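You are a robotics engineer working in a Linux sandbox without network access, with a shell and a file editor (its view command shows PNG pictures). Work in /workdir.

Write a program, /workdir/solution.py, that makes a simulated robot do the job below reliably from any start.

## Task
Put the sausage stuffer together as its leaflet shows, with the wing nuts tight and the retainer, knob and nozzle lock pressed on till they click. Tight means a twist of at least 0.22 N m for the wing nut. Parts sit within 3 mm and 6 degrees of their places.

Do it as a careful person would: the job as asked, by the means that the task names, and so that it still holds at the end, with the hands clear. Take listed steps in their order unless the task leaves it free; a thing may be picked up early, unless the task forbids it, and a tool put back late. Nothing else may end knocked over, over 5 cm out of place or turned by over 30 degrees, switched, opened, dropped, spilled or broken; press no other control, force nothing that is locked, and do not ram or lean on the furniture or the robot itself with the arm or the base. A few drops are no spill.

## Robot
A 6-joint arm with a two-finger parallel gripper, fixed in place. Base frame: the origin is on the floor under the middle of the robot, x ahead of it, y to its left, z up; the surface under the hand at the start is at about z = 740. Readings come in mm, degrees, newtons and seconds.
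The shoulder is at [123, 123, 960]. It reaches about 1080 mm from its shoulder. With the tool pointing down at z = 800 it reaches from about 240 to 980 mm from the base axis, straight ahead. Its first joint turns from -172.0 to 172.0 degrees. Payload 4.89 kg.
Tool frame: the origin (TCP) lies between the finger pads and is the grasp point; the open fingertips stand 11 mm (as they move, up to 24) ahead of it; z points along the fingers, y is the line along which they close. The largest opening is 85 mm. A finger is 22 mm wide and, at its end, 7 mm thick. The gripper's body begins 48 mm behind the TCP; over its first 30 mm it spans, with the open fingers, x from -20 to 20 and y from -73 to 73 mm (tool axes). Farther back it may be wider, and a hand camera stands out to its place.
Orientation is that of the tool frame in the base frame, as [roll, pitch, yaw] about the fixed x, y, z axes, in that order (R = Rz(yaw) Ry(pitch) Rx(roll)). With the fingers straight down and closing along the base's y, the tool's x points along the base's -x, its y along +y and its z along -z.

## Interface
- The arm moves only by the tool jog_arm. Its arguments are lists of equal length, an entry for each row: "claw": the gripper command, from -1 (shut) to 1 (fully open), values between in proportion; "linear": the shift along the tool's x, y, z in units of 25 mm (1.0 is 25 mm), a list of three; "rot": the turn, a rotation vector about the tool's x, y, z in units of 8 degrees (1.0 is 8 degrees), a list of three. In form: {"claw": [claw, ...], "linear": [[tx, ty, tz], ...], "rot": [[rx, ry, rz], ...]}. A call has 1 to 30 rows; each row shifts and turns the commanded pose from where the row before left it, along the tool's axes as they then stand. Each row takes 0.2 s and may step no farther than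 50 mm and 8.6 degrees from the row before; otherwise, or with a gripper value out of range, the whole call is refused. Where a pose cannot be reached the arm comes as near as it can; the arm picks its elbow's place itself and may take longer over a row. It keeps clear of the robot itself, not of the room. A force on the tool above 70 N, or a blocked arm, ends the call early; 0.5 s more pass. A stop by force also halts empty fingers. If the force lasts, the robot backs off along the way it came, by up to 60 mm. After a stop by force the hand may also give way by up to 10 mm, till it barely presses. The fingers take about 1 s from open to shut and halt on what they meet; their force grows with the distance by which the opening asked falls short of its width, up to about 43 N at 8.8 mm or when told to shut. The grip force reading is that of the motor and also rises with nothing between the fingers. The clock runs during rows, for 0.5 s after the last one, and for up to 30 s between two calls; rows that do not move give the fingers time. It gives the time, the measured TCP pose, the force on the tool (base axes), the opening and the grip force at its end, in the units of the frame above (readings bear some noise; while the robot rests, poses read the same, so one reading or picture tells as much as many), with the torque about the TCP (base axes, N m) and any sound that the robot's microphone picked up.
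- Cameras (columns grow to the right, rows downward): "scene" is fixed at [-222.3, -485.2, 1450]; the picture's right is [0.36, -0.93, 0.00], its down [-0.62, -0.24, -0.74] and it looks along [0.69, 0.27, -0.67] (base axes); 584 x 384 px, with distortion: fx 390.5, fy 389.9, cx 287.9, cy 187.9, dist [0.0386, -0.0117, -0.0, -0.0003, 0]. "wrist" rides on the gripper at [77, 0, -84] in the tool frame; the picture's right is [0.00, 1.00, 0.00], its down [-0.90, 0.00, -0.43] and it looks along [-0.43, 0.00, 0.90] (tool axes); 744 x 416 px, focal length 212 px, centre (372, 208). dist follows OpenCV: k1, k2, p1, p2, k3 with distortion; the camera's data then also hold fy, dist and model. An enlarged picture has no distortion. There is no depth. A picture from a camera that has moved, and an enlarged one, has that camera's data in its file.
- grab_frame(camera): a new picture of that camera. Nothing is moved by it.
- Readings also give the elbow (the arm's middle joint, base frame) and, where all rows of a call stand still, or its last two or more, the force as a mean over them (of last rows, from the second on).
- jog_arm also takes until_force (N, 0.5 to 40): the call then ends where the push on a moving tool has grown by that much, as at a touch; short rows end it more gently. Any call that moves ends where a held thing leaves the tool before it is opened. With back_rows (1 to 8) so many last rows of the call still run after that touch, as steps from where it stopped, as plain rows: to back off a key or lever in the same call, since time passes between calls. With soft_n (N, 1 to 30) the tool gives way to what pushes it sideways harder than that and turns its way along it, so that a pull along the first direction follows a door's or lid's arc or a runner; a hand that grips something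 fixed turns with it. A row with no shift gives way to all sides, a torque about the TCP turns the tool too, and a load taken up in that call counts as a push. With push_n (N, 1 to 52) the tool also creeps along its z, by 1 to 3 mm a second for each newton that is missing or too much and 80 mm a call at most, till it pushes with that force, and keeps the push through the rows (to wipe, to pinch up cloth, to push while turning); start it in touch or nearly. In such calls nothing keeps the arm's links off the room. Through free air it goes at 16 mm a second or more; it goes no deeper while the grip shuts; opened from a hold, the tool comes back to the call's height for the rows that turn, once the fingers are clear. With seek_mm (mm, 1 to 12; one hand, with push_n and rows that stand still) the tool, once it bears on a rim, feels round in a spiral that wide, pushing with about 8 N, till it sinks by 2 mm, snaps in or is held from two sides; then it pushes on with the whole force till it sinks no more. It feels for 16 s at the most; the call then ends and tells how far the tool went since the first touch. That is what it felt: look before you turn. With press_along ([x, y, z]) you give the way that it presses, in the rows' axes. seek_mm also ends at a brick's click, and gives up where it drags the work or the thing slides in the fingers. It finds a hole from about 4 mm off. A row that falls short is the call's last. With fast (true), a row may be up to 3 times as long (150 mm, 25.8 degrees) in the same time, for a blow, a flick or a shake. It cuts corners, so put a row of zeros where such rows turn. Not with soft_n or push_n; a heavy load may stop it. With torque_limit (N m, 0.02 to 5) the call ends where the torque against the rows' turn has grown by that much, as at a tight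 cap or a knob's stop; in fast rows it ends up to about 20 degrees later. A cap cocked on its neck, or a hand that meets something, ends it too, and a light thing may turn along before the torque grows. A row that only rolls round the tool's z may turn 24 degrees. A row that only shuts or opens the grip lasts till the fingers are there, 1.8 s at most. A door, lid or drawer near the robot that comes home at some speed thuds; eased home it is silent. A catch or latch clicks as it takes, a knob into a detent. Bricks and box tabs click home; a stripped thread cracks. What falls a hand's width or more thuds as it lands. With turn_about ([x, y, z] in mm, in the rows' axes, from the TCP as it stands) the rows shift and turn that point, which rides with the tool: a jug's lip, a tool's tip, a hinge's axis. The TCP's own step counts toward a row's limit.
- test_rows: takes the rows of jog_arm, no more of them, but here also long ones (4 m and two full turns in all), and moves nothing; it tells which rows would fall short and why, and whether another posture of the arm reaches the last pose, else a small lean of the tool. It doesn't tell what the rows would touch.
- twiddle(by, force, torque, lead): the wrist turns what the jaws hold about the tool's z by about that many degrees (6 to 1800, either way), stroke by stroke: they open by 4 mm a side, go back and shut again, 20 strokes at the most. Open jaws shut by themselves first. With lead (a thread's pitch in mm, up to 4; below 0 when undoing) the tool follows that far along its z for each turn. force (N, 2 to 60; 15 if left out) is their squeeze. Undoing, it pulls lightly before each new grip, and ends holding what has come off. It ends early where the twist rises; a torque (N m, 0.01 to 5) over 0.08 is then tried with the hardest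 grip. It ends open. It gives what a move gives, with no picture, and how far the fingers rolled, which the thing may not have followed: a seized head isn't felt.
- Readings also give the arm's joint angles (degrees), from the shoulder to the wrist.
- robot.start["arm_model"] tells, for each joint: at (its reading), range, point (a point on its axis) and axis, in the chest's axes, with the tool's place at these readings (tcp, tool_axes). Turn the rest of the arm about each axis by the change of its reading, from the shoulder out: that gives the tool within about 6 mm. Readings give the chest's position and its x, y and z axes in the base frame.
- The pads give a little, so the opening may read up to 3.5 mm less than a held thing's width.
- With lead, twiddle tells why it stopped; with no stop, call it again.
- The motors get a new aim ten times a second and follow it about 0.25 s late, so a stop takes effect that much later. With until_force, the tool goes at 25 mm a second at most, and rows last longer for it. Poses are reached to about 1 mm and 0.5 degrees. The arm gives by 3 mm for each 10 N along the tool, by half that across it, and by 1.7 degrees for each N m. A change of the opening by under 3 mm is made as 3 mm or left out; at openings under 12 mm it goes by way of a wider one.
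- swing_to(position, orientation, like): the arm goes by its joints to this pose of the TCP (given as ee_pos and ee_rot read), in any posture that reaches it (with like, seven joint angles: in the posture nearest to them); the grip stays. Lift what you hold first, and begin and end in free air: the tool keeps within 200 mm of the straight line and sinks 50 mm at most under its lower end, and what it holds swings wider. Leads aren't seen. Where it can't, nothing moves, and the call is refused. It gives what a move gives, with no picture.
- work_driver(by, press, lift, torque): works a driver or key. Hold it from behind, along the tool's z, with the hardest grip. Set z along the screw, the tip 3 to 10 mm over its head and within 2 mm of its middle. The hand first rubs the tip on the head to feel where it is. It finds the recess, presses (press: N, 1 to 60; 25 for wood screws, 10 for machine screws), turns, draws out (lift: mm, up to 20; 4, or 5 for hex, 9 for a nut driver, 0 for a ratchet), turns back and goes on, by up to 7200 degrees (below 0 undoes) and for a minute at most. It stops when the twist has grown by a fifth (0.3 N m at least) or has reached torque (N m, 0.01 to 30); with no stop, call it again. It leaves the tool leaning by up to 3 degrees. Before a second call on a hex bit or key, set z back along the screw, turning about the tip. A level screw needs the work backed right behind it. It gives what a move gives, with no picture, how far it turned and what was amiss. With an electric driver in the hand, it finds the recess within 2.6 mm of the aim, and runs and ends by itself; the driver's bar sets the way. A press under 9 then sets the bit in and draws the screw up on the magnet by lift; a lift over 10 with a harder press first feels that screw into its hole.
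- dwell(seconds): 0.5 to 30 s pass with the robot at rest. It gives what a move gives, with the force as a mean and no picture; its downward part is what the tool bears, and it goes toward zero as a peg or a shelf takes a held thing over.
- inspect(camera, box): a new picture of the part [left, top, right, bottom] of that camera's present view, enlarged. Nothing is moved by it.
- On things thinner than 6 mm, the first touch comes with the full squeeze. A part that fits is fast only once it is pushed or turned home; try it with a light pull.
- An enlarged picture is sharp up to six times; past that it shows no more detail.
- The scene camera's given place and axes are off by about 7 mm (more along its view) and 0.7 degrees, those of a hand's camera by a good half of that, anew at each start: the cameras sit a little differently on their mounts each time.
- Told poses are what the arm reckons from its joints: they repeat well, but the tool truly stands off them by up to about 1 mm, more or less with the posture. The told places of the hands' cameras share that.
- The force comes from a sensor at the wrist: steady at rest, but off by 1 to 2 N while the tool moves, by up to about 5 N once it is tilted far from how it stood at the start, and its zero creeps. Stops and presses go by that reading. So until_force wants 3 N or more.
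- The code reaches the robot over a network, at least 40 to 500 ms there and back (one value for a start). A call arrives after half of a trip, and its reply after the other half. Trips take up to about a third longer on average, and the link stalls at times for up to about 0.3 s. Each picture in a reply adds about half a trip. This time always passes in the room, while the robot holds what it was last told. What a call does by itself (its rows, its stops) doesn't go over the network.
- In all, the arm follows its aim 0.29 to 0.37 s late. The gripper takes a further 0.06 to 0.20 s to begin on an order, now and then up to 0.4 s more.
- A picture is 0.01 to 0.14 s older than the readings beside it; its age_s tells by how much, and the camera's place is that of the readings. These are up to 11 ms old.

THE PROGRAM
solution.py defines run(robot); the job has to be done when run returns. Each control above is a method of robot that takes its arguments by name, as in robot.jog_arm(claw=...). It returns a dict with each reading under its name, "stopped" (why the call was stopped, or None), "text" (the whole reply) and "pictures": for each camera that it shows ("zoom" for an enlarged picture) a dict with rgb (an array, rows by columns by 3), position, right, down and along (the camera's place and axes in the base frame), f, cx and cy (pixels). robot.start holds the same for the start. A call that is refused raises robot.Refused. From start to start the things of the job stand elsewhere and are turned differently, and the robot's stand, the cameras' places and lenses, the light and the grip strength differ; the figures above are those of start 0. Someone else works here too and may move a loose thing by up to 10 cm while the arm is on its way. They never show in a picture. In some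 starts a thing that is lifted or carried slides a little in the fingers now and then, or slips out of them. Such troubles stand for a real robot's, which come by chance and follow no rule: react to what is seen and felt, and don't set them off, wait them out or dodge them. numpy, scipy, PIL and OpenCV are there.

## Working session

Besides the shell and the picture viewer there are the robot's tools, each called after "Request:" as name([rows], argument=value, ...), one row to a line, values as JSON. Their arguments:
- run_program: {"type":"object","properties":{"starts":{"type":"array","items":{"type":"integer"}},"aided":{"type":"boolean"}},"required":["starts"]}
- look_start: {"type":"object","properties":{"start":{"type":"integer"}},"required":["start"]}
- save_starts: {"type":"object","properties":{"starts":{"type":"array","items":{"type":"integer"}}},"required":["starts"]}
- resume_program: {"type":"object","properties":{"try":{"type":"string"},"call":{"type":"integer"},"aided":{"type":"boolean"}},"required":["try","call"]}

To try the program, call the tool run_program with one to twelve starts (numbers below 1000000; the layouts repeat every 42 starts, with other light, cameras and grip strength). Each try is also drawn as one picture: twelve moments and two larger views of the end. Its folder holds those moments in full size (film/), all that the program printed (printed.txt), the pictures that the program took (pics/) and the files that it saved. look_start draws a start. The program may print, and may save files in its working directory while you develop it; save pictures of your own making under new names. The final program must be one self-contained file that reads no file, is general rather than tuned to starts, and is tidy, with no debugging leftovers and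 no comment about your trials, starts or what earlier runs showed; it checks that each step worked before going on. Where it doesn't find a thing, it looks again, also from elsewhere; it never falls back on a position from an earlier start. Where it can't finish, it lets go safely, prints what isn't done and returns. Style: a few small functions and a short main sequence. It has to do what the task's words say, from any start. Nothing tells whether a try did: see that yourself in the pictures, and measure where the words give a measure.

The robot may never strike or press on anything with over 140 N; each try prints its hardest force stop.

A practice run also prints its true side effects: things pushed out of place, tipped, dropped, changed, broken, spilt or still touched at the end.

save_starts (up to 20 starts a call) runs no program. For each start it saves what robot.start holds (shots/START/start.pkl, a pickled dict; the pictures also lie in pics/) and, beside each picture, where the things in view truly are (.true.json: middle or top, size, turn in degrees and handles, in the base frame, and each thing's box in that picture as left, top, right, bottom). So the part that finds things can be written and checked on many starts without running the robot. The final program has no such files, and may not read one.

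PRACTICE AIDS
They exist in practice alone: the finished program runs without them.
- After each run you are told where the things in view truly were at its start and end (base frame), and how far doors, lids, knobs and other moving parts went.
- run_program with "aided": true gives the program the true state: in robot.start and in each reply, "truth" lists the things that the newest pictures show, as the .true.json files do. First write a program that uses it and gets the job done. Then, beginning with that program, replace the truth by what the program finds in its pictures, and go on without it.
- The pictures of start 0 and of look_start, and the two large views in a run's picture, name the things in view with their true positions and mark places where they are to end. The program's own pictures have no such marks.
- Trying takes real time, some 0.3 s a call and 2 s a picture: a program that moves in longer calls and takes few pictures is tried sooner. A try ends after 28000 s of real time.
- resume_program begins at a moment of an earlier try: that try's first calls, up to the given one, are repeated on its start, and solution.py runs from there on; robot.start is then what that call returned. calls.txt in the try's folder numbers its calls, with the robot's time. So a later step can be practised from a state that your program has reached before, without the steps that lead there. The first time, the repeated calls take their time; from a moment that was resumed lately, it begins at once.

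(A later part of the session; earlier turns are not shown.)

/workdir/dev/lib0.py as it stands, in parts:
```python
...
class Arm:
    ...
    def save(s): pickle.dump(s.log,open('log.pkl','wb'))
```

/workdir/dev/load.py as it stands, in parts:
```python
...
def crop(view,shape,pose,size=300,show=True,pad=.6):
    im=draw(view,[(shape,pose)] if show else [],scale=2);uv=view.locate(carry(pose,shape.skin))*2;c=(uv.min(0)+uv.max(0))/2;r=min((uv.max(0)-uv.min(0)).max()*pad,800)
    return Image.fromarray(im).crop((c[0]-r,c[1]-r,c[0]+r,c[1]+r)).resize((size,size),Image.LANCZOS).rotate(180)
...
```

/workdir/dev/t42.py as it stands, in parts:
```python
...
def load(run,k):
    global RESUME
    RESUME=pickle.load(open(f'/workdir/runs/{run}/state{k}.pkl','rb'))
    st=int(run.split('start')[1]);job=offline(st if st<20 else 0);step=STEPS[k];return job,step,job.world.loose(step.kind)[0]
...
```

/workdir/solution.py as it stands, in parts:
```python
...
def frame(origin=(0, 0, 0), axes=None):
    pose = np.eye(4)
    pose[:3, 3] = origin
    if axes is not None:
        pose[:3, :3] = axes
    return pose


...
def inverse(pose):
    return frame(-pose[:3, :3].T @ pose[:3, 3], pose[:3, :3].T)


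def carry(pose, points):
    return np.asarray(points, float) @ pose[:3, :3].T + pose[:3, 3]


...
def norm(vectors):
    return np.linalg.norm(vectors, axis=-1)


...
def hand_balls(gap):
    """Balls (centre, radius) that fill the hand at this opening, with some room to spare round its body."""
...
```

View /workdir/dev/m.png

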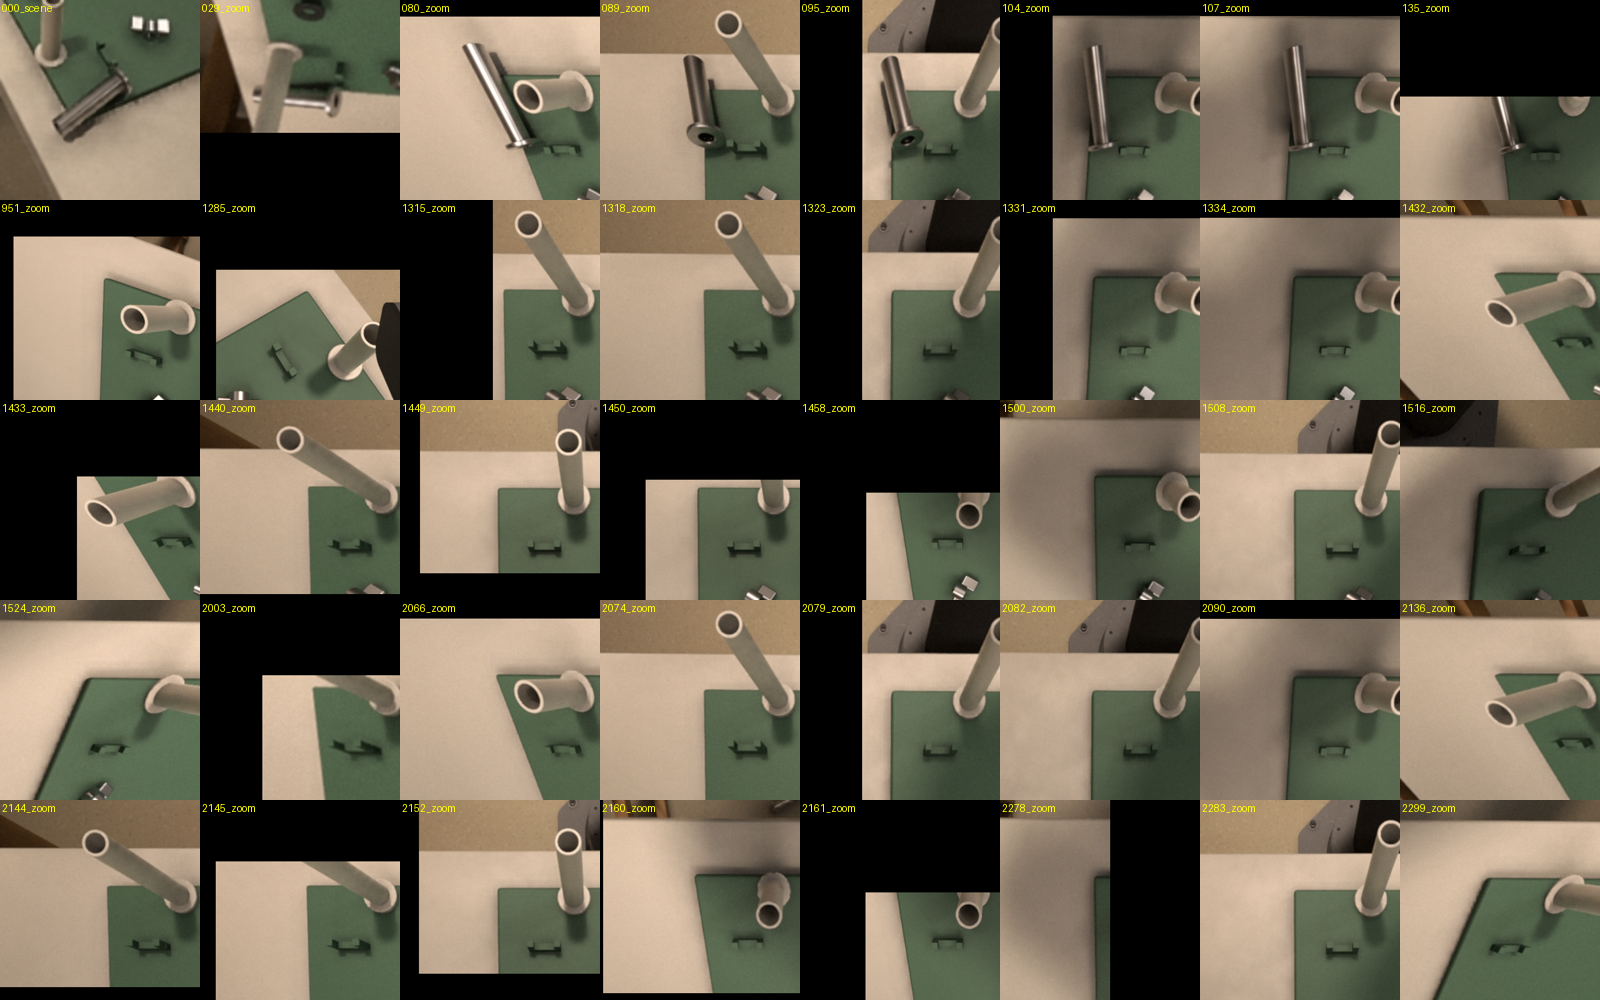

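```bash
cd /workdir/runs/036_start38; cat > /workdir/dev/path.py <<'E'
import sys,glob,json,numpy as np
sys.path.insert(0,'/workdir')
import solution as S
run=glob.glob(f'/workdir/runs/{sys.argv[1]}')[0];t0,t1=float(sys.argv[2]),float(sys.argv[3]);P=np.array(eval(sys.argv[4]),float)
calls=[l.split() for l in open(run+'/calls.txt') if l[0].isdigit()]
shots=[c for c in calls if c[3] in('inspect','grab_frame')]
js=[j for j in sorted(glob.glob(run+'/pics/*.json'),key=lambda s:int(s.split('/')[-1].split('_')[0])) if not j.split('/')[-1].startswith('000')]
print(len(shots),len(js))
np.set_printoptions(suppress=True,precision=0)
for c,j in zip(shots,js):
    if t0<=float(c[1])<=t1:
        d=json.load(open(j));cam=S.frame(d['position'],np.array([d['right'],d['down'],d['along']]).T);T=cam@S.inverse(S.CAMERA_MOUNT)
        b=S.hand_balls(85);dist=(S.norm(S.carry(T,b[:,:3])-P)-b[:,3]).min()
        print(c[0],c[1],j.split('/')[-1][:-5],T[:3,3],'z',(T[:3,2]*100),'x',T[:3,0]*100,'dist',round(dist))
E
python3 /workdir/dev/path.py 036_start38 1030 1425 196,-500,761
```

```text
756 756
707 1070.3 759_zoom [ 607. -289.  994.] z [ 40.  10. -91.] x [-88. -23. -41.] dist 434
710 1073.6 762_zoom [ 637. -404.  994.] z [ 39.  10. -91.] x [-88. -23. -41.] dist 424
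713 1076.9 765_zoom [ 622. -346.  947.] z [ 40.  10. -91.] x [-88. -23. -41.] dist 395
723 1092.5 776_zoom [840.   8. 814.] z [  -0.    0. -100.] x [-76. -65.   0.] dist 734
726 1096.0 779_zoom [918. -83. 814.] z [  -0.    0. -100.] x [-76. -65.   0.] dist 747
729 1099.3 782_zoom [879. -38. 814.] z [  -0.    0. -100.] x [-76. -65.   0.] dist 738
732 1102.8 785_zoom [879. -37. 774.] z [  -0.    0. -100.] x [-76. -65.   0.] dist 732
741 1115.3 794_zoom [879. -37. 774.] z [  -0.    0. -100.] x [-76. -65.   0.] dist 732
745 1119.8 798_zoom [879. -37. 789.] z [  -0.    0. -100.] x [-76. -65.   0.] dist 734
748 1125.5 801_zoom [ 629. -345. 1009.] z [  -1.   -0. -100.] x [-71. -71.   1.] dist 492
761 1149.4 815_zoom [ 587. -303.  994.] z [  -0.   -0. -100.] x [-71. -71.   0.] dist 468
764 1152.9 818_zoom [ 671. -388.  994.] z [  -0.   -0. -100.] x [-71. -71.   0.] dist 506
767 1156.0 821_zoom [ 629. -346.  966.] z [  -0.   -0. -100.] x [-71. -71.   0.] dist 470
772 1164.5 826_zoom [ 403. -690. 1000.] z [   1.   -2. -100.] x [-94.  35.  -1.] dist 343
778 1171.9 832_zoom [ 425. -633.  827.] z [   1.   -2. -100.] x [-94.  35.  -1.] dist 223
781 1175.2 835_zoom [ 382. -745.  826.] z [   1.   -2. -100.] x [-94.  35.  -1.] dist 266
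784 1178.2 838_zoom [ 403. -689.  827.] z [   1.   -2. -100.] x [-94.  35.  -1.] dist 239
787 1182.1 841_zoom [ 404. -689.  786.] z [  -0.    0. -100.] x [-86.  51.   0.] dist 216
794 1191.8 848_zoom [ 404. -689.  787.] z [  -0.    0. -100.] x [-86.  51.   0.] dist 216
798 1196.2 852_zoom [ 404. -689.  801.] z [  -0.    0. -100.] x [-86.  51.   0.] dist 224
801 1201.6 855_zoom [ 629. -346. 1023.] z [  -1.    0. -100.] x [-97.  26.   1.] dist 493
813 1224.4 868_zoom [ 644. -287.  996.] z [  -1.    0. -100.] x [-97.  25.   1.] dist 510
816 1227.7 871_zoom [ 613. -404.  996.] z [  -1.    0. -100.] x [-97.  25.   1.] dist 458
819 1230.8 874_zoom [ 629. -346.  980.] z [  -1.    0. -100.] x [-97.  25.   1.] dist 474
824 1238.6 879_zoom [ 315. -412. 1000.] z [  -2.   -1. -100.] x [-97.  26.   2.] dist 253
830 1246.1 885_zoom [ 330. -354.  820.] z [  -2.   -1. -100.] x [-97.  26.   2.] dist 158
833 1249.4 888_zoom [ 298. -470.  819.] z [  -2.   -1. -100.] x [-97.  26.   2.] dist 94
836 1252.4 891_zoom [ 314. -412.  819.] z [  -2.   -1. -100.] x [-97.  26.   2.] dist 115
839 1256.0 894_zoom [ 313. -412.  779.] z [  -0.    0. -100.] x [-98.  19.   0.] dist 103
848 1269.0 903_zoom [ 314. -412.  778.] z [  -0.    0. -100.] x [-98.  19.   0.] dist 103
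852 1273.4 907_zoom [ 314. -412.  798.] z [  -0.    0. -100.] x [-98.  19.   0.] dist 110
855 1278.3 911_zoom [ 585. -389.  975.] z [  -0.    1. -100.] x [-95.  31.   0.] dist 423
861 1286.9 917_zoom [ 585. -390.  964.] z [  -0.    1. -100.] x [-95.  31.   0.] dist 417
884 1319.6 940_zoom [ 604. -331.  980.] z [  -0.    1. -100.] x [-95.  32.   0.] dist 453
887 1322.9 943_zoom [ 566. -446.  981.] z [  -0.    1. -100.] x [-95.  32.   0.] dist 403
890 1325.9 946_zoom [ 585. -389.  984.] z [  -0.    1. -100.] x [-95.  32.   0.] dist 427
895 1333.0 951_zoom [ 364. -362. 1000.] z [  -1.   -0. -100.] x [-89.  46.   1.] dist 285
901 1340.5 957_zoom [ 390. -309.  819.] z [  -1.   -0. -100.] x [-89.  46.   1.] dist 218
904 1343.8 960_zoom [ 336. -416.  819.] z [  -1.   -0. -100.] x [-89.  46.   1.] dist 127
907 1346.8 964_zoom [ 363. -362.  819.] z [  -1.   -0. -100.] x [-89.  46.   1.] dist 171
910 1350.5 967_zoom [ 363. -362.  779.] z [   0.   -1. -100.] x [-83.  55.  -1.] dist 150
920 1364.8 977_zoom [ 363. -364.  778.] z [   0.   -1. -100.] x [-83.  56.  -1.] dist 149
924 1369.2 981_zoom [ 363. -364.  797.] z [   0.   -1. -100.] x [-83.  56.  -1.] dist 157
927 1374.6 984_zoom [ 673. -303.  975.] z [   0.   -1. -100.] x [-83.  56.  -1.] dist 511
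937 1390.3 994_zoom [ 707. -253.  980.] z [   1.   -1. -100.] x [-83.  56.  -1.] dist 557
940 1393.6 997_zoom [ 639. -352.  980.] z [   1.   -1. -100.] x [-83.  56.  -1.] dist 472
943 1396.6 1000_zoom [ 673. -302.  992.] z [   1.   -1. -100.] x [-83.  56.  -1.] dist 519
948 1408.3 1005_zoom [ 504. -421. 1000.] z [ 15.   5. -99.] x [-87. -48. -15.] dist 373
954 1415.8 1011_zoom [ 475. -369.  813.] z [ 15.   5. -99.] x [-87. -48. -15.] dist 232
957 1419.1 1015_zoom [ 533. -474.  814.] z [ 15.   5. -99.] x [-87. -48. -15.] dist 264
960 1422.2 1018_zoom [ 504. -421.  814.] z [ 15.   5. -99.] x [-87. -48. -15.] dist 241
```

```bash
cd /workdir/runs; python3 -c "
from PIL import Image,ImageDraw
W=Image.new('RGB',(1600,1200))
for i,s in enumerate([30,31,32,33,34,35,36,37,39]):
    im=Image.open(f'036_start{s}/film.png').crop((0,600,1280,1000)).resize((800,240),Image.LANCZOS)
    ImageDraw.Draw(im).text((3,3),str(s),fill='cyan')
    W.paste(im,((i%2)*800,(i//2)*240))
W.save('/workdir/dev/m2.png')"; cat 036_start32/printed.txt; python3 - <<'E'
L=[l.split() for l in open('/workdir/runs/036_start32/calls.txt') if l[0].isdigit()]
print(' '.join(f"{l[0]}:{l[1]}:{l[3][:1]}" for l in L if 1150<float(l[1])<1750 and l[3]!='test_rows'))
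E
```

```text
Trying again: the wing nut slipped out of the fingers.
Trying again: the wing nut lies where it cannot be gripped.
Trying again: the arm was stopped on its way: stopped in row 14: the arm was blocked; the commanded pose is now the measured one.
The sausage stuffer is put together.
858:1150.8:j 859:1152.8:j 860:1155.1:j 861:1156.4:j 862:1157.8:j 863:1159.1:j 864:1161.0:j 865:1164.2:j 866:1166.1:j 867:1168.5:j 868:1169.8:j 869:1172.0:j 870:1175.5:j 871:1177.7:j 872:1180.0:j 873:1181.4:j 874:1183.5:j 875:1186.6:j 876:1188.8:j 877:1191.1:j 878:1192.5:j 879:1194.6:j 880:1198.0:j 881:1200.2:j 882:1202.5:j 883:1203.9:j 884:1206.0:j 885:1209.2:j 886:1211.1:j 887:1213.4:j 888:1214.8:j 889:1216.1:j 890:1217.4:j 891:1219.6:j 892:1222.7:j 893:1224.2:j 894:1226.6:j 895:1227.9:j 896:1229.3:j 897:1230.6:j 898:1231.9:j 899:1234.1:j 900:1238.4:j 901:1240.4:j 902:1242.7:j 903:1244.0:j 904:1245.4:j 905:1246.7:j 906:1248.9:j 907:1252.4:j 908:1254.4:j 909:1256.7:j 910:1258.0:j 911:1260.2:j 912:1263.7:j 913:1265.7:j 914:1268.0:j 915:1269.3:j 916:1271.5:j 917:1274.7:j 918:1276.6:j 919:1278.9:j 920:1280.3:j 921:1281.6:j 922:1283.7:j 923:1285.3:j 924:1286.5:j 925:1287.6:j 926:1288.8:j 927:1289.9:j 928:1291.0:j 929:1292.2:j 930:1293.5:j 931:1295.2:j 933:1297.7:j 934:1297.8:i 936:1300.4:j 937:1300.5:i 939:1303.0:j 940:1303.0:i 942:1306.5:j 944:1313.4:j 945:1314.3:j 946:1314.4:i 947:1314.5:i 949:1317.7:j 950:1318.6:j 952:1321.0:j 953:1321.1:i 955:1324.0:j 956:1324.0:i 958:1326.7:j 959:1326.8:i 961:1330.2:j 962:1330.3:i 963:1331.9:j 964:1333.7:j 965:1335.4:j 966:1336.7:j 967:1338.2:j 968:1340.6:j 969:1341.5:j 970:1341.6:i 971:1343.1:j 973:1345.3:j 974:1345.4:i 976:1351.1:j 977:1352.5:j 979:1355.5:j 980:1357.2:j 982:1363.9:j 983:1364.0:i 984:1364.1:i 985:1364.2:i 986:1364.3:i 987:1364.4:i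 988:1364.7:i 990:1368.9:j 991:1369.0:i 992:1369.1:i 993:1369.2:i 994:1369.4:i 995:1369.5:i 996:1369.6:i 998:1373.1:j 999:1373.2:i 1000:1373.3:i 1001:1373.4:i 1002:1373.5:i 1003:1373.6:i 1004:1373.8:i 1006:1377.8:j 1007:1377.9:i 1008:1378.0:i 1009:1378.1:i 1010:1378.2:i 1011:1378.3:i 1012:1378.5:i 1013:1397.2:j 1015:1402.8:j 1016:1404.9:j 1017:1406.4:j 1018:1408.2:j 1019:1409.5:j 1020:1410.8:j 1021:1412.2:j 1022:1414.9:j 1023:1415.8:j 1024:1417.2:j 1025:1418.5:j 1027:1421.2:j 1028:1423.1:j 1030:1425.6:j 1031:1425.6:i 1033:1428.3:j 1034:1428.4:i 1036:1430.8:j 1037:1430.9:i 1039:1437.9:j 1040:1438.9:j 1042:1441.3:j 1043:1441.4:i 1045:1444.2:j 1046:1444.2:i 1048:1446.7:j 1049:1446.8:i 1051:1450.0:j 1052:1450.0:i 1053:1451.7:j 1054:1453.0:j 1055:1454.5:j 1056:1455.9:j 1057:1457.2:j 1058:1458.5:j 1059:1459.9:j 1060:1461.7:j 1061:1463.6:j 1062:1464.6:j 1063:1464.6:i 1064:1466.1:j 1066:1468.4:j 1067:1468.4:i 1069:1473.9:j 1070:1473.9:i 1071:1475.4:j 1072:1476.7:j 1073:1478.1:j 1074:1479.4:j 1075:1482.0:j 1076:1483.2:j 1077:1484.5:j 1078:1486.0:j 1080:1488.5:j 1081:1488.5:i 1083:1491.2:j 1084:1491.3:i 1086:1493.8:j 1087:1493.8:i 1089:1498.9:j 1090:1499.8:j 1092:1502.2:j 1093:1502.3:i 1095:1505.0:j 1096:1505.0:i 1098:1507.5:j 1099:1507.6:i 1101:1510.5:j 1102:1510.6:i 1103:1512.2:j 1104:1513.3:j 1105:1515.1:j 1106:1516.4:j 1107:1517.8:j 1108:1519.2:j 1109:1521.5:j 1110:1522.4:j 1111:1522.5:i 1112:1524.0:j 1114:1526.2:j 1115:1526.3:i 1117:1531.9:j 1118:1532.0:i 1119:1533.5:j 1120:1534.8:j 1121:1537.3:j 1122:1538.5:j 1123:1539.8:j 1124:1541.3:j 1126:1543.8:j 1127:1543.8:i 1129:1546.7:j 1130:1546.8:i 1132:1549.3:j 1133:1549.3:i 1135:1556.7:j 1136:1559.8:j 1137:1560.8:j 1139:1563.2:j 1140:1563.3:i 1142:1566.0:j 1143:1566.0:i 1145:1568.5:j 1146:1568.6:i 1148:1571.7:j 1149:1571.8:i 1150:1573.8:j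 1151:1574.7:j 1152:1576.3:j 1153:1577.6:j 1154:1579.0:j 1155:1579.9:j 1156:1580.0:i 1157:1581.4:j 1159:1583.7:j 1160:1583.7:i 1162:1588.7:j 1163:1588.8:i 1164:1590.3:j 1165:1593.2:j 1166:1594.4:j 1167:1595.7:j 1168:1597.4:j 1170:1599.9:j 1171:1599.9:i 1173:1602.6:j 1174:1602.7:i 1176:1605.2:j 1177:1605.2:i 1179:1612.5:j 1180:1613.7:j 1181:1615.2:j 1182:1616.2:j 1183:1617.7:j 1184:1619.0:j 1185:1620.4:j 1186:1621.7:j 1187:1623.7:j 1188:1626.0:j 1189:1627.5:j 1190:1629.9:j 1191:1631.2:j 1192:1632.5:j 1193:1634.7:j 1194:1638.2:j 1195:1640.2:j 1196:1642.5:j 1197:1643.8:j 1198:1645.2:j 1199:1646.5:j 1200:1647.8:j 1201:1650.1:j 1202:1653.2:j 1203:1655.2:j 1204:1657.5:j 1205:1658.8:j 1206:1660.2:j 1207:1661.5:j 1208:1662.8:j 1209:1665.0:j 1210:1668.5:j 1211:1670.5:j 1212:1672.8:j 1213:1674.1:j 1214:1675.5:j 1215:1676.8:j 1216:1678.2:j 1217:1680.3:j 1218:1683.5:j 1219:1685.4:j 1220:1687.8:j 1221:1689.1:j 1222:1690.5:j 1223:1691.8:j 1224:1693.1:j 1225:1695.3:j 1226:1698.8:j 1227:1700.8:j 1228:1703.1:j 1229:1704.4:j 1230:1706.6:j 1231:1709.7:j 1232:1711.7:j 1233:1714.0:j 1234:1715.3:j 1235:1716.7:j 1236:1718.0:j 1237:1719.9:j 1238:1723.5:j 1239:1725.4:j 1240:1727.8:j 1241:1729.1:j 1242:1731.2:j 1243:1734.8:j 1244:1736.7:j 1245:1739.1:j 1246:1740.4:j 1247:1741.7:j 1248:1743.9:j 1249:1747.1:j 1250:1749.1:j
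```

View /workdir/dev/m2.png

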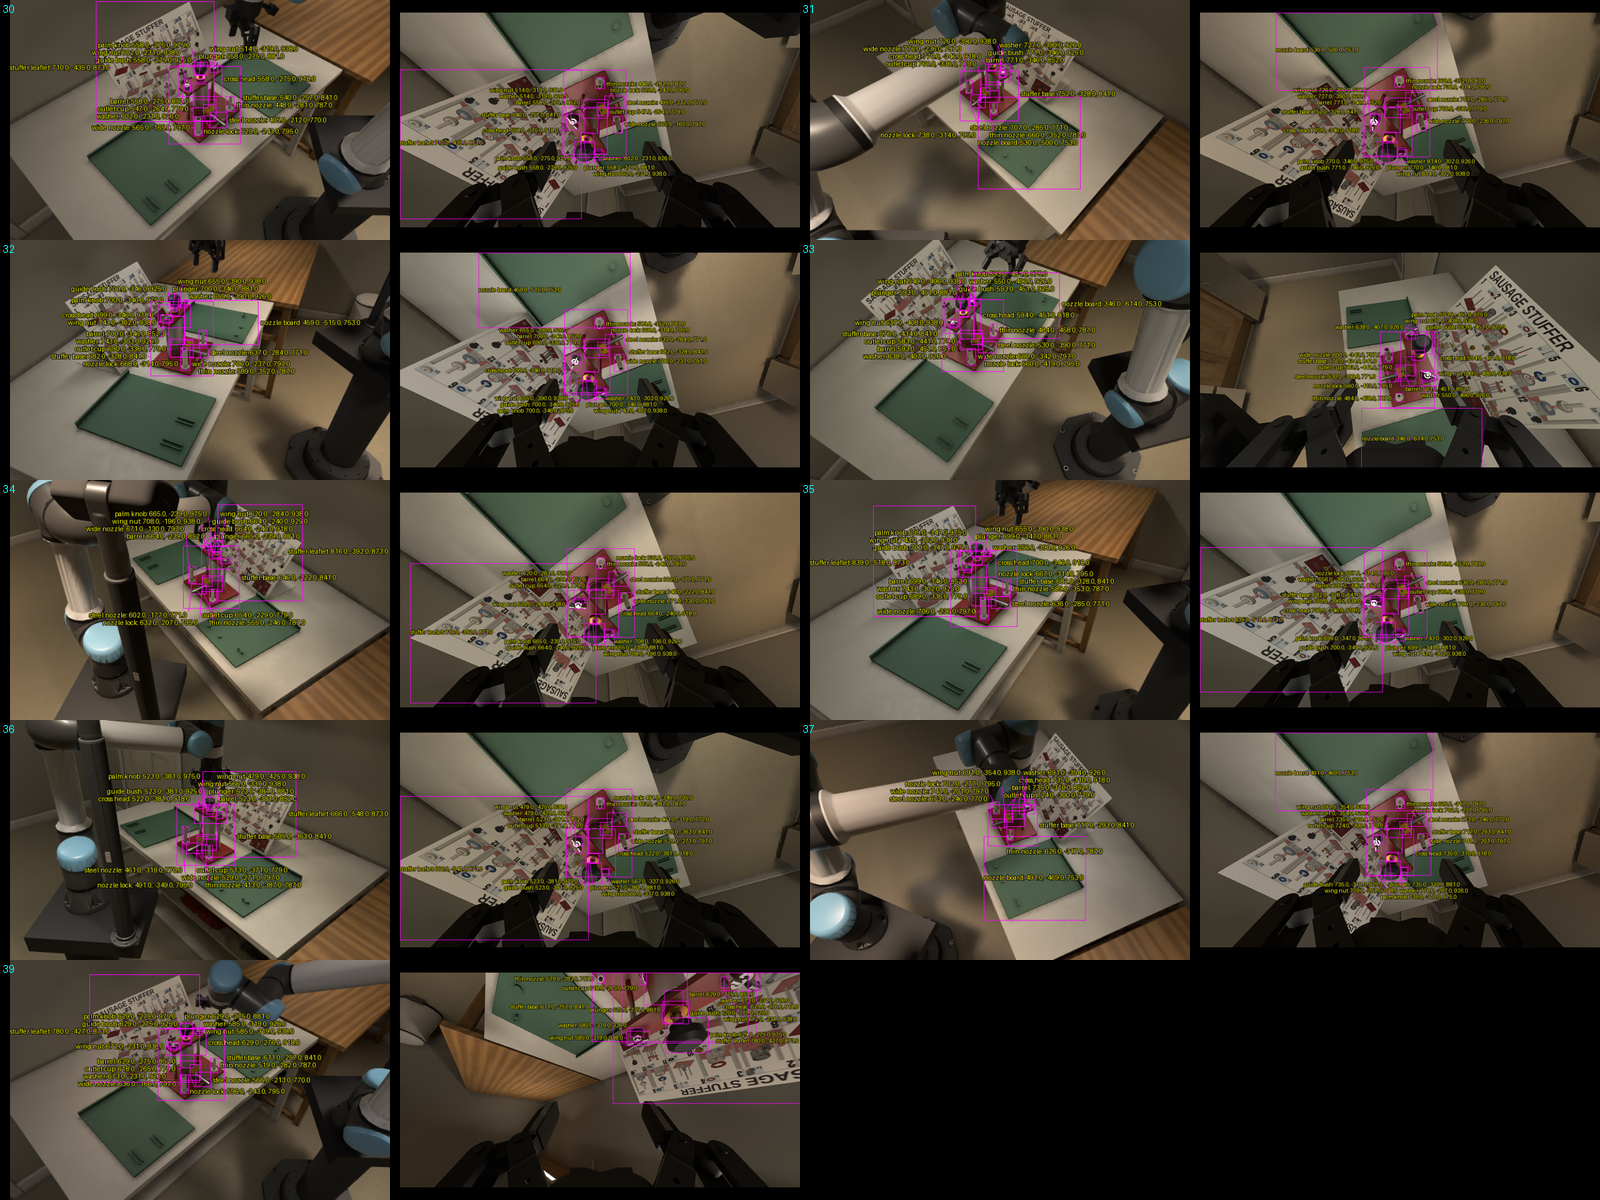

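View /workdir/runs/036_start32/film.png

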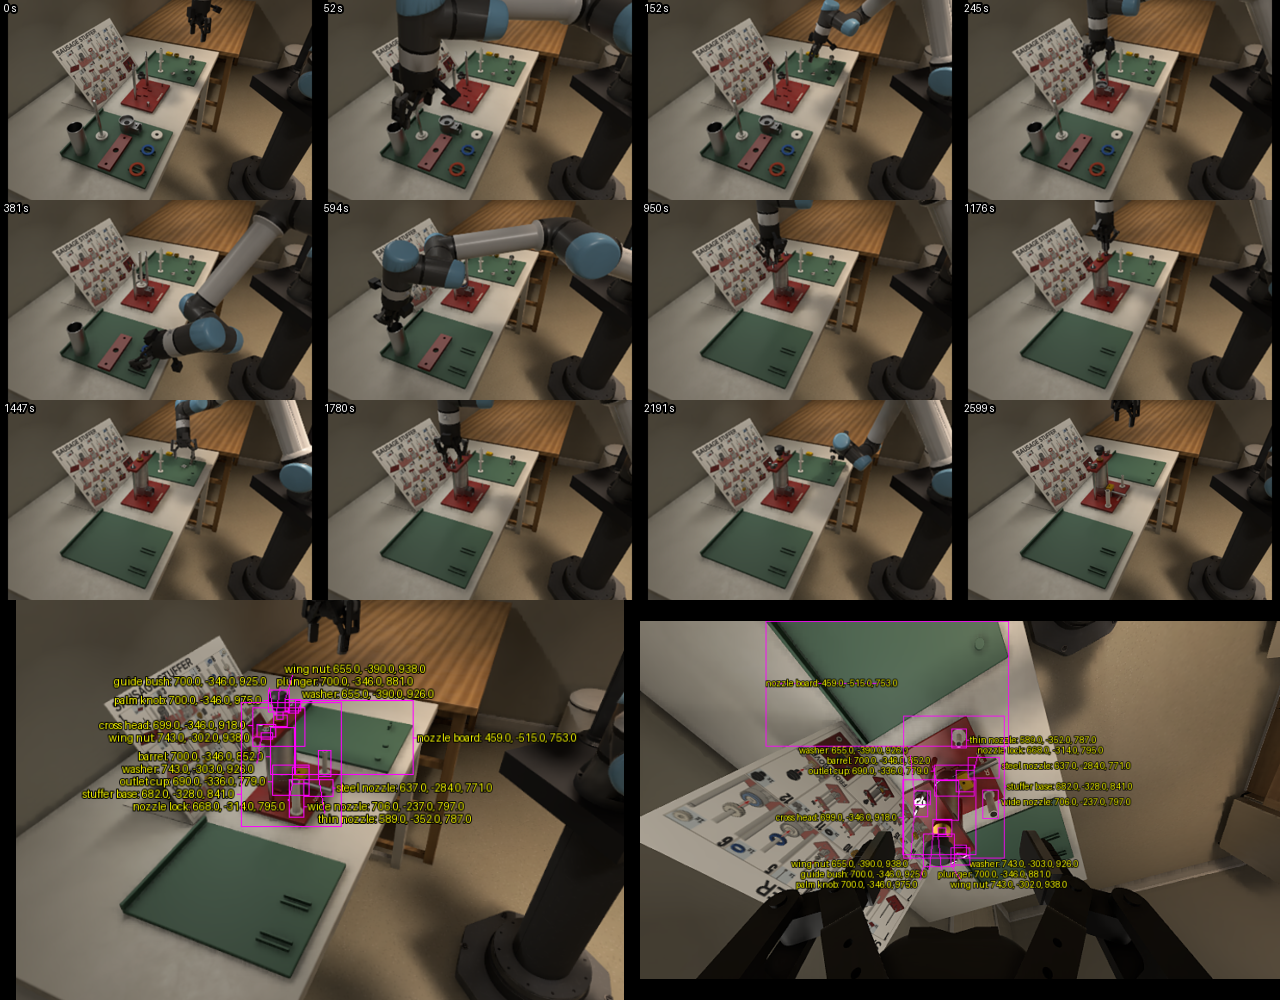

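```bash
cd /workdir/runs; python3 /workdir/dev/path.py 036_start32 1780 2600 337,-525,762 | cut -c1-100; python3 - <<'E'
L=[l.split() for l in open('/workdir/runs/036_start32/calls.txt') if l[0].isdigit()]
print(' '.join(f"{l[0]}:{l[1]}:{l[3][:1]}" for l in L if 2050<float(l[1])<2300))
E
```

```text
372 372
1281 1800.6 1342_zoom [ 779. -254.  997.] z [  -1.   -0. -100.] x [-78.  63.   0.] dist 519
1284 1803.3 1345_zoom [ 703. -348.  998.] z [  -1.   -0. -100.] x [-78.  63.   0.] dist 424
1287 1805.9 1348_zoom [ 741. -301.  997.] z [  -1.   -0. -100.] x [-78.  63.   0.] dist 470
1292 1829.1 1353_zoom [ 655. -485. 1001.] z [  -1.   -0. -100.] x [-48. -88.   0.] dist 359
1293 1829.3 1354_zoom [ 656. -485. 1001.] z [  -1.   -0. -100.] x [-48. -88.   0.] dist 359
1299 1835.8 1360_zoom [ 602. -456.  852.] z [  -1.   -0. -100.] x [-48. -88.   0.] dist 246
1302 1838.9 1363_zoom [ 708. -513.  919.] z [  -1.   -0. -100.] x [-48. -88.   0.] dist 356
1305 1841.8 1366_zoom [ 655. -485.  847.] z [  -1.   -0. -100.] x [-48. -88.   0.] dist 280
1308 1857.7 1369_zoom [ 656. -484.  851.] z [  -1.   -0. -100.] x [-46. -89.   0.] dist 283
1317 1872.1 1378_zoom [ 654. -483.  767.] z [  -1.   -0. -100.] x [-46. -89.   0.] dist 255
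1321 1876.1 1383_zoom [ 654. -483.  849.] z [  -0.   -0. -100.] x [-46. -89.   1.] dist 280
1324 1881.7 1386_zoom [ 863. -178.  792.] z [  -1.   -0. -100.] x [-46. -89.   0.] dist 551
1334 1895.2 1396_zoom [ 813. -154.  811.] z [  -1.   -0. -100.] x [-46. -89.   0.] dist 528
1337 1898.5 1399_zoom [ 919. -208.  811.] z [  -1.   -0. -100.] x [-46. -89.   0.] dist 591
1340 1901.5 1402_zoom [ 866. -181.  807.] z [  -1.   -0. -100.] x [-46. -89.   0.] dist 556
1346 1922.1 1408_zoom [ 833. -132.  816.] z [   0.   -0. -100.] x [-83. -56.   0.] dist 552
1349 1925.0 1411_zoom [ 900. -231.  816.] z [   0.   -0. -100.] x [-83. -56.   0.] dist 554
1352 1927.8 1414_zoom [ 867. -182.  816.] z [   0.   -0. -100.] x [-83. -56.   0.] dist 550
1355 1944.2 1417_zoom [ 866. -181.  776.] z [   0.   -0. -100.] x [-88. -48.   0.] dist 540
1363 1953.9 1425_zoom [ 866. -181.  776.] z [   0.   -0. -100.] x [-88. -48.   0.] dist 540
1367 1957.7 1429_zoom [ 866. -182.  790.] z [   0.   -0. -100.] x [-88. -48.   0.] dist 543
1370 1960.0 1432_zoom [ 867. -180.  792.] z [  -1.   -0. -100.] x [-88. -48.   1.] dist 545
1379 1971.9 1441_zoom [ 837. -129.  813.] z [  -1.   -0. -100.] x [-88. -48.   1.] dist 557
1382 1974.8 1445_zoom [ 895. -234.  812.] z [  -1.   -0. -100.] x [-88. -48.   1.] dist 548
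1385 1977.6 1448_zoom [ 867. -182.  809.] z [  -1.   -0. -100.] x [-88. -48.   1.] dist 548
1391 2000.4 1454_zoom [ 872. -122.  816.] z [  -0.   -0. -100.] x [-100.    9.    0.] dist 605
1394 2003.1 1457_zoom [ 861. -243.  815.] z [  -0.   -0. -100.] x [-100.    9.    0.] dist 526
1397 2005.6 1460_zoom [ 866. -182.  816.] z [  -0.   -0. -100.] x [-100.    9.    0.] dist 564
1400 2021.1 1463_zoom [ 863. -174.  781.] z [ 33. -80. -50.] x [ 20. -46.  87.] dist 566
1410 2033.7 1473_zoom [ 863. -174.  773.] z [ 33. -80. -50.] x [ 20. -46.  87.] dist 565
1414 2037.4 1477_zoom [ 863. -173.  787.] z [ 33. -80. -50.] x [ 20. -46.  87.] dist 567
1418 2049.3 1481_zoom [ 836. -145.  794.] z [-49. -13. -86.] x [ 83.  23. -50.] dist 598
1426 2060.2 1489_zoom [819. -87. 816.] z [-49. -13. -86.] x [ 83.  23. -50.] dist 620
1429 2062.9 1492_zoom [ 835. -145.  816.] z [-49. -13. -86.] x [ 83.  23. -50.] dist 599
1442 2083.0 1506_zoom [ 755. -319.  993.] z [ 18. -18. -97.] x [-68.  68. -26.] dist 467
1445 2085.8 1509_zoom [ 671. -404.  993.] z [ 18. -18. -97.] x [-68.  68. -26.] dist 378
1448 2088.4 1512_zoom [ 713. -362.  993.] z [ 18. -18. -97.] x [-68.  68. -26.] dist 422
1453 2095.6 1517_zoom [ 824. -149.  999.] z [ 72.  19. -67.] x [-65. -18. -74.] dist 531
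1459 2102.1 1523_zoom [809. -91. 817.] z [ 72.  19. -67.] x [-65. -18. -74.] dist 498
1462 2105.2 1526_zoom [ 840. -207.  924.] z [ 72.  19. -67.] x [-65. -18. -74.] dist 478
1465 2108.2 1529_zoom [ 825. -149.  816.] z [ 72.  19. -67.] x [-65. -18. -74.] dist 467
1468 2111.0 1532_zoom [ 824. -149.  785.] z [ 72.  19. -67.] x [-65. -18. -74.] dist 455
1477 2122.1 1541_zoom [ 824. -149.  778.] z [ 72.  19. -67.] x [-65. -18. -74.] dist 452
1481 2125.8 1545_zoom [ 824. -149.  793.] z [ 72.  19. -67.] x [-65. -18. -74.] dist 458
1484 2132.4 1548_zoom [ 705. -342. 1012.] z [-63. -24. -74.] x [-69. -26.  67.] dist 467
1497 2150.8 1561_zoom [ 683. -287. 1025.] z [-63. -24. -74.] x [-69. -26.  67.] dist 476
1500 2153.5 1564_zoom [ 704. -343. 1025.] z [-63. -24. -74.] x [-69. -26.  67.] dist 473
1520 2183.6 1584_zoom [ 326. -525.  999.] z [-51. -63. -59.] x [-37. -46.  81.] dist 226
1526 2191.1 1591_zoom [ 279. -488.  816.] z [-51. -63. -59.] x [-37. -46.  81.] dist 45
1529 2193.8 1594_zoom [ 373. -563.  817.] z [-51. -63. -59.] x [-37. -46.  81.] dist 41
1532 2196.4 1597_zoom [ 325. -525.  816.] z [-51. -63. -59.] x [-37. -46.  81.] dist 54
1535 2199.9 1600_zoom [ 327. -526.  780.] z [-50. -62. -60.] x [-37. -47.  80.] dist 37
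1542 2208.4 1607_zoom [ 328. -526.  776.] z [-50. -62. -60.] x [-37. -47.  80.] dist 37
1546 2212.2 1611_zoom [ 328. -527.  791.] z [-50. -62. -60.] x [-37. -48.  80.] dist 41
1549 2217.9 1614_zoom [ 388. -501.  795.] z [ 47.  47. -74.] x [-52. -53. -67.] dist 54
1560 2233.9 1625_zoom [ 345. -459.  861.] z [ 47.  47. -74.] x [-52. -53. -67.] dist 99
1563 2236.7 1628_zoom [ 429. -543.  861.] z [ 47.  47. -74.] x [-52. -53. -67.] dist 102
1566 2239.2 1631_zoom [ 387. -501.  861.] z [ 47.  47. -74.] x [-52. -53. -67.] dist 102
1572 2248.0 1637_zoom [ 361. -442.  850.] z [-40. -43. -81.] x [-55. -59.  59.] dist 106
1575 2250.9 1640_zoom [ 448. -524.  849.] z [-40. -43. -81.] x [-55. -59.  59.] dist 110
1578 2253.4 1643_zoom [ 404. -483.  833.] z [-40. -43. -81.] x [-55. -59.  59.] dist 96
1581 2257.0 1646_zoom [ 406. -484.  794.] z [-45. -38. -81.] x [-61. -52.  59.] dist 77
1590 2268.3 1655_zoom [ 406. -485.  794.] z [-45. -38. -81.] x [-61. -52.  59.] dist 76
1594 2272.0 1659_zoom [ 405. -485.  808.] z [-45. -38. -81.] x [-61. -52.  59.] dist 83
1597 2277.9 1662_zoom [ 630. -278.  838.] z [ 57. -57. -59.] x [-41.  42. -81.] dist 317
1611 2300.6 1676_zoom [ 672. -235.  811.] z [ 57. -57. -59.] x [-42.  42. -81.] dist 370
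1614 2303.4 1679_zoom [ 587. -320.  812.] z [ 57. -57. -59.] x [-42.  42. -81.] dist 253
1617 2305.9 1682_zoom [ 630. -278.  812.] z [ 57. -57. -59.] x [-42.  42. -81.] dist 311
1622 2317.7 1688_zoom [ 407. -657. 1000.] z [ 34.  23. -91.] x [-74. -53. -42.] dist 246
1628 2324.2 1694_zoom [ 373. -609.  817.] z [ 34.  23. -91.] x [-74. -53. -41.] dist 63
1631 2327.4 1697_zoom [ 443. -707.  817.] z [ 34.  23. -91.] x [-74. -53. -41.] dist 162
1634 2330.1 1700_zoom [ 407. -658.  817.] z [ 34.  23. -91.] x [-74. -53. -41.] dist 109
1637 2334.5 1703_zoom [ 409. -658.  777.] z [ 33.  24. -91.] x [-74. -53. -41.] dist 93
1647 2347.1 1713_zoom [ 410. -658.  777.] z [ 33.  24. -91.] x [-74. -53. -41.] dist 93
1651 2350.8 1717_zoom [ 410. -658.  793.] z [ 33.  24. -91.] x [-74. -53. -41.] dist 100
1654 2357.8 1720_zoom [ 660. -309. 1023.] z [ 29. -29. -91.] x [-65.  64. -41.] dist 421
1676 2411.9 1742_zoom [ 706. -265.  949.] z [ 29. -30. -91.] x [-66.  63. -42.] dist 429
1679 2414.6 1745_zoom [ 622. -352.  949.] z [ 29. -30. -91.] x [-66.  63. -42.] dist 332
1682 2417.1 1748_zoom [ 664. -308.  949.] z [ 29. -30. -91.] x [-66.  63. -42.] dist 379
1701 2448.4 1768_zoom [ 493. -598. 1001.] z [  8.  -7. -99.] x [-79.  61. -11.] dist 277
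1702 2448.5 1769_zoom [ 493. -598. 1001.] z [  8.  -7. -99.] x [-79.  61. -11.] dist 277
1708 2455.9 1775_zoom [ 529. -550.  876.] z [  8.  -7. -99.] x [-79.  61. -11.] dist 195
1711 2458.6 1778_zoom [ 455. -645.  876.] z [  8.  -7. -99.] x [-79.  61. -11.] dist 189
1714 2461.1 1781_zoom [ 492. -598.  876.] z [  8.  -7. -99.] x [-79.  61. -11.] dist 188
1717 2464.8 1784_zoom [ 493. -597.  820.] z [  7.  -7. -99.] x [-73.  68. -10.] dist 150
1727 2477.6 1794_zoom [ 492. -595.  819.] z [  7.  -7. -99.] x [-73.  68. -10.] dist 150
1731 2481.4 1798_zoom [ 492. -595.  834.] z [  7.  -7. -99.] x [-73.  68. -10.] dist 162
1734 2488.4 1801_zoom [ 704. -232.  860.] z [ -3. -11. -99.] x [ 18.  98. -11.] dist 436
1739 2495.0 1806_zoom [ 706. -234.  848.] z [ -3. -11. -99.] x [ 18.  98. -11.] dist 432
1750 2511.1 1817_zoom [ 764. -245.  878.] z [ -3. -11. -99.] x [ 18.  98. -11.] dist 476
1753 2514.0 1820_zoom [ 646. -222.  878.] z [ -3. -11. -99.] x [ 18.  98. -11.] dist 411
1756 2516.5 1823_zoom [ 705. -233.  878.] z [ -3. -11. -99.] x [ 18.  98. -11.] dist 442
1761 2525.2 1828_zoom [ 537. -495.  999.] z [ -1. -11. -99.] x [  8.  99. -11.] dist 274
1767 2531.6 1834_zoom [ 596. -500.  871.] z [ -1. -11. -99.] x [  8.  99. -11.] dist 231
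1770 2534.5 1837_zoom [ 477. -490.  843.] z [ -1. -11. -99.] x [  8.  99. -11.] dist 119
1773 2537.2 1840_zoom [ 537. -495.  843.] z [ -1. -11. -99.] x [  8.  99. -11.] dist 167
1776 2541.0 1843_zoom [ 537. -494.  803.] z [ -1. -10. -99.] x [ 11.  99. -10.] dist 149
1784 2550.5 1851_zoom [ 539. -495.  803.] z [ -1. -10. -99.] x [ 11.  99. -10.] dist 150
1788 2554.2 1855_zoom [ 539. -495.  819.] z [ -1. -10. -99.] x [ 11.  99. -10.] dist 159
1791 2559.7 1859_zoom [ 587. -353.  905.] z [ 10.   4. -99.] x [-95. -31. -10.] dist 297
1807 2589.8 1875_zoom [ 567. -296.  910.] z [ 10.   3. -99.] x [-95. -31. -10.] dist 319
1810 2592.6 1878_zoom [ 605. -410.  911.] z [ 10.   3. -99.] x [-95. -31. -10.] dist 291
1813 2595.1 1881_zoom [ 586. -353.  911.] z [ 10.   3. -99.] x [-95. -31. -10.] dist 300
1419:2050.7:j 1420:2053.3:j 1421:2054.4:j 1422:2056.0:j 1423:2057.5:j 1424:2057.6:t 1425:2060.1:j 1426:2060.2:i 1427:2060.3:t 1428:2062.8:j 1429:2062.9:i 1430:2063.5:t 1431:2066.8:j 1432:2068.1:j 1433:2068.2:t 1434:2071.2:j 1435:2071.3:t 1436:2077.4:j 1437:2077.5:t 1438:2079.6:j 1439:2080.6:j 1440:2080.7:t 1441:2083.0:j 1442:2083.0:i 1443:2083.2:t 1444:2085.7:j 1445:2085.8:i 1446:2086.0:t 1447:2088.3:j 1448:2088.4:i 1449:2089.6:t 1450:2091.7:j 1451:2091.8:t 1452:2095.5:j 1453:2095.6:i 1454:2095.7:t 1455:2098.7:j 1456:2099.6:j 1457:2099.7:t 1458:2102.0:j 1459:2102.1:i 1460:2102.2:t 1461:2105.2:j 1462:2105.2:i 1463:2105.3:t 1464:2108.1:j 1465:2108.2:i 1466:2108.8:t 1467:2111.0:j 1468:2111.0:i 1469:2112.7:j 1470:2113.6:j 1471:2115.1:j 1472:2116.4:j 1473:2117.8:j 1474:2119.1:j 1475:2121.1:j 1476:2122.0:j 1477:2122.1:i 1478:2123.5:j 1479:2123.6:t 1480:2125.8:j 1481:2125.8:i 1482:2126.2:t 1483:2132.3:j 1484:2132.4:i 1485:2133.9:j 1486:2135.2:j 1487:2137.7:j 1488:2139.1:j 1489:2140.4:j 1490:2141.8:j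 1491:2143.9:j 1492:2145.0:j 1493:2146.6:j 1494:2148.1:j 1495:2148.2:t 1496:2150.7:j 1497:2150.8:i 1498:2150.9:t 1499:2153.5:j 1500:2153.5:i 1501:2154.0:t 1502:2157.6:j 1503:2159.5:j 1504:2160.4:j 1505:2162.2:j 1506:2163.5:j 1507:2164.8:j 1508:2166.2:j 1509:2167.5:j 1510:2168.8:j 1511:2170.2:j 1512:2171.5:j 1513:2172.8:j 1514:2174.2:j 1515:2175.5:j 1516:2177.2:t 1517:2179.3:j 1518:2179.4:t 1519:2183.6:j 1520:2183.6:i 1521:2183.8:t 1522:2186.7:j 1523:2188.6:j 1524:2188.7:t 1525:2191.0:j 1526:2191.1:i 1527:2191.2:t 1528:2193.8:j 1529:2193.8:i 1530:2194.0:t 1531:2196.3:j 1532:2196.4:i 1533:2197.7:t 1534:2199.8:j 1535:2199.9:i 1536:2201.7:j 1537:2202.6:j 1538:2204.2:j 1539:2205.5:j 1540:2207.4:j 1541:2208.4:j 1542:2208.4:i 1543:2209.9:j 1544:2210.0:t 1545:2212.1:j 1546:2212.2:i 1547:2212.5:t 1548:2217.8:j 1549:2217.9:i 1550:2219.3:j 1551:2220.7:j 1552:2222.0:j 1553:2223.3:j 1554:2226.3:j 1555:2227.6:j 1556:2229.7:j 1557:2231.5:j 1558:2231.6:t 1559:2233.9:j 1560:2233.9:i 1561:2234.1:t 1562:2236.6:j 1563:2236.7:i 1564:2236.8:t 1565:2239.2:j 1566:2239.2:i 1567:2240.4:t 1568:2244.6:j 1569:2245.5:j 1570:2245.6:t 1571:2247.9:j 1572:2248.0:i 1573:2248.1:t 1574:2250.8:j 1575:2250.9:i 1576:2251.0:t 1577:2253.3:j 1578:2253.4:i 1579:2254.6:t 1580:2257.0:j 1581:2257.0:i 1582:2258.8:j 1583:2259.8:j 1584:2261.3:j 1585:2262.7:j 1586:2264.0:j 1587:2265.3:j 1588:2267.3:j 1589:2268.2:j 1590:2268.3:i 1591:2269.7:j 1592:2269.8:t 1593:2271.9:j 1594:2272.0:i 1595:2272.3:t 1596:2277.8:j 1597:2277.9:i 1598:2279.4:j 1599:2280.7:j 1600:2282.0:j 1601:2283.4:j 1602:2288.5:j 1603:2289.8:j 1604:2291.2:j 1605:2293.3:j 1606:2295.1:j 1607:2296.4:j 1608:2298.2:j 1609:2298.2:t
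```

Request:
save_starts(starts=[32,35,38,30,33])

```text
shots/32: start.pkl, pics/000_scene.true.json, pics/000_wrist.true.json
shots/35: start.pkl, pics/000_scene.true.json, pics/000_wrist.true.json
shots/38: start.pkl, pics/000_scene.true.json, pics/000_wrist.true.json
shots/30: start.pkl, pics/000_scene.true.json, pics/000_wrist.true.json
shots/33: start.pkl, pics/000_scene.true.json, pics/000_wrist.true.json
```

```bash
cd /workdir/runs/036_start32; python3 -c "
from PIL import Image
W=Image.new('RGB',(1488,1248))
for i,n in enumerate([1481,1489,1492,1506,1517,1529]):
    W.paste(Image.open(f'pics/{n}_zoom.png').resize((744,416)),((i%2)*744,(i//2)*416))
W.save('/workdir/dev/m.png')"
```

```text
(no output)
```

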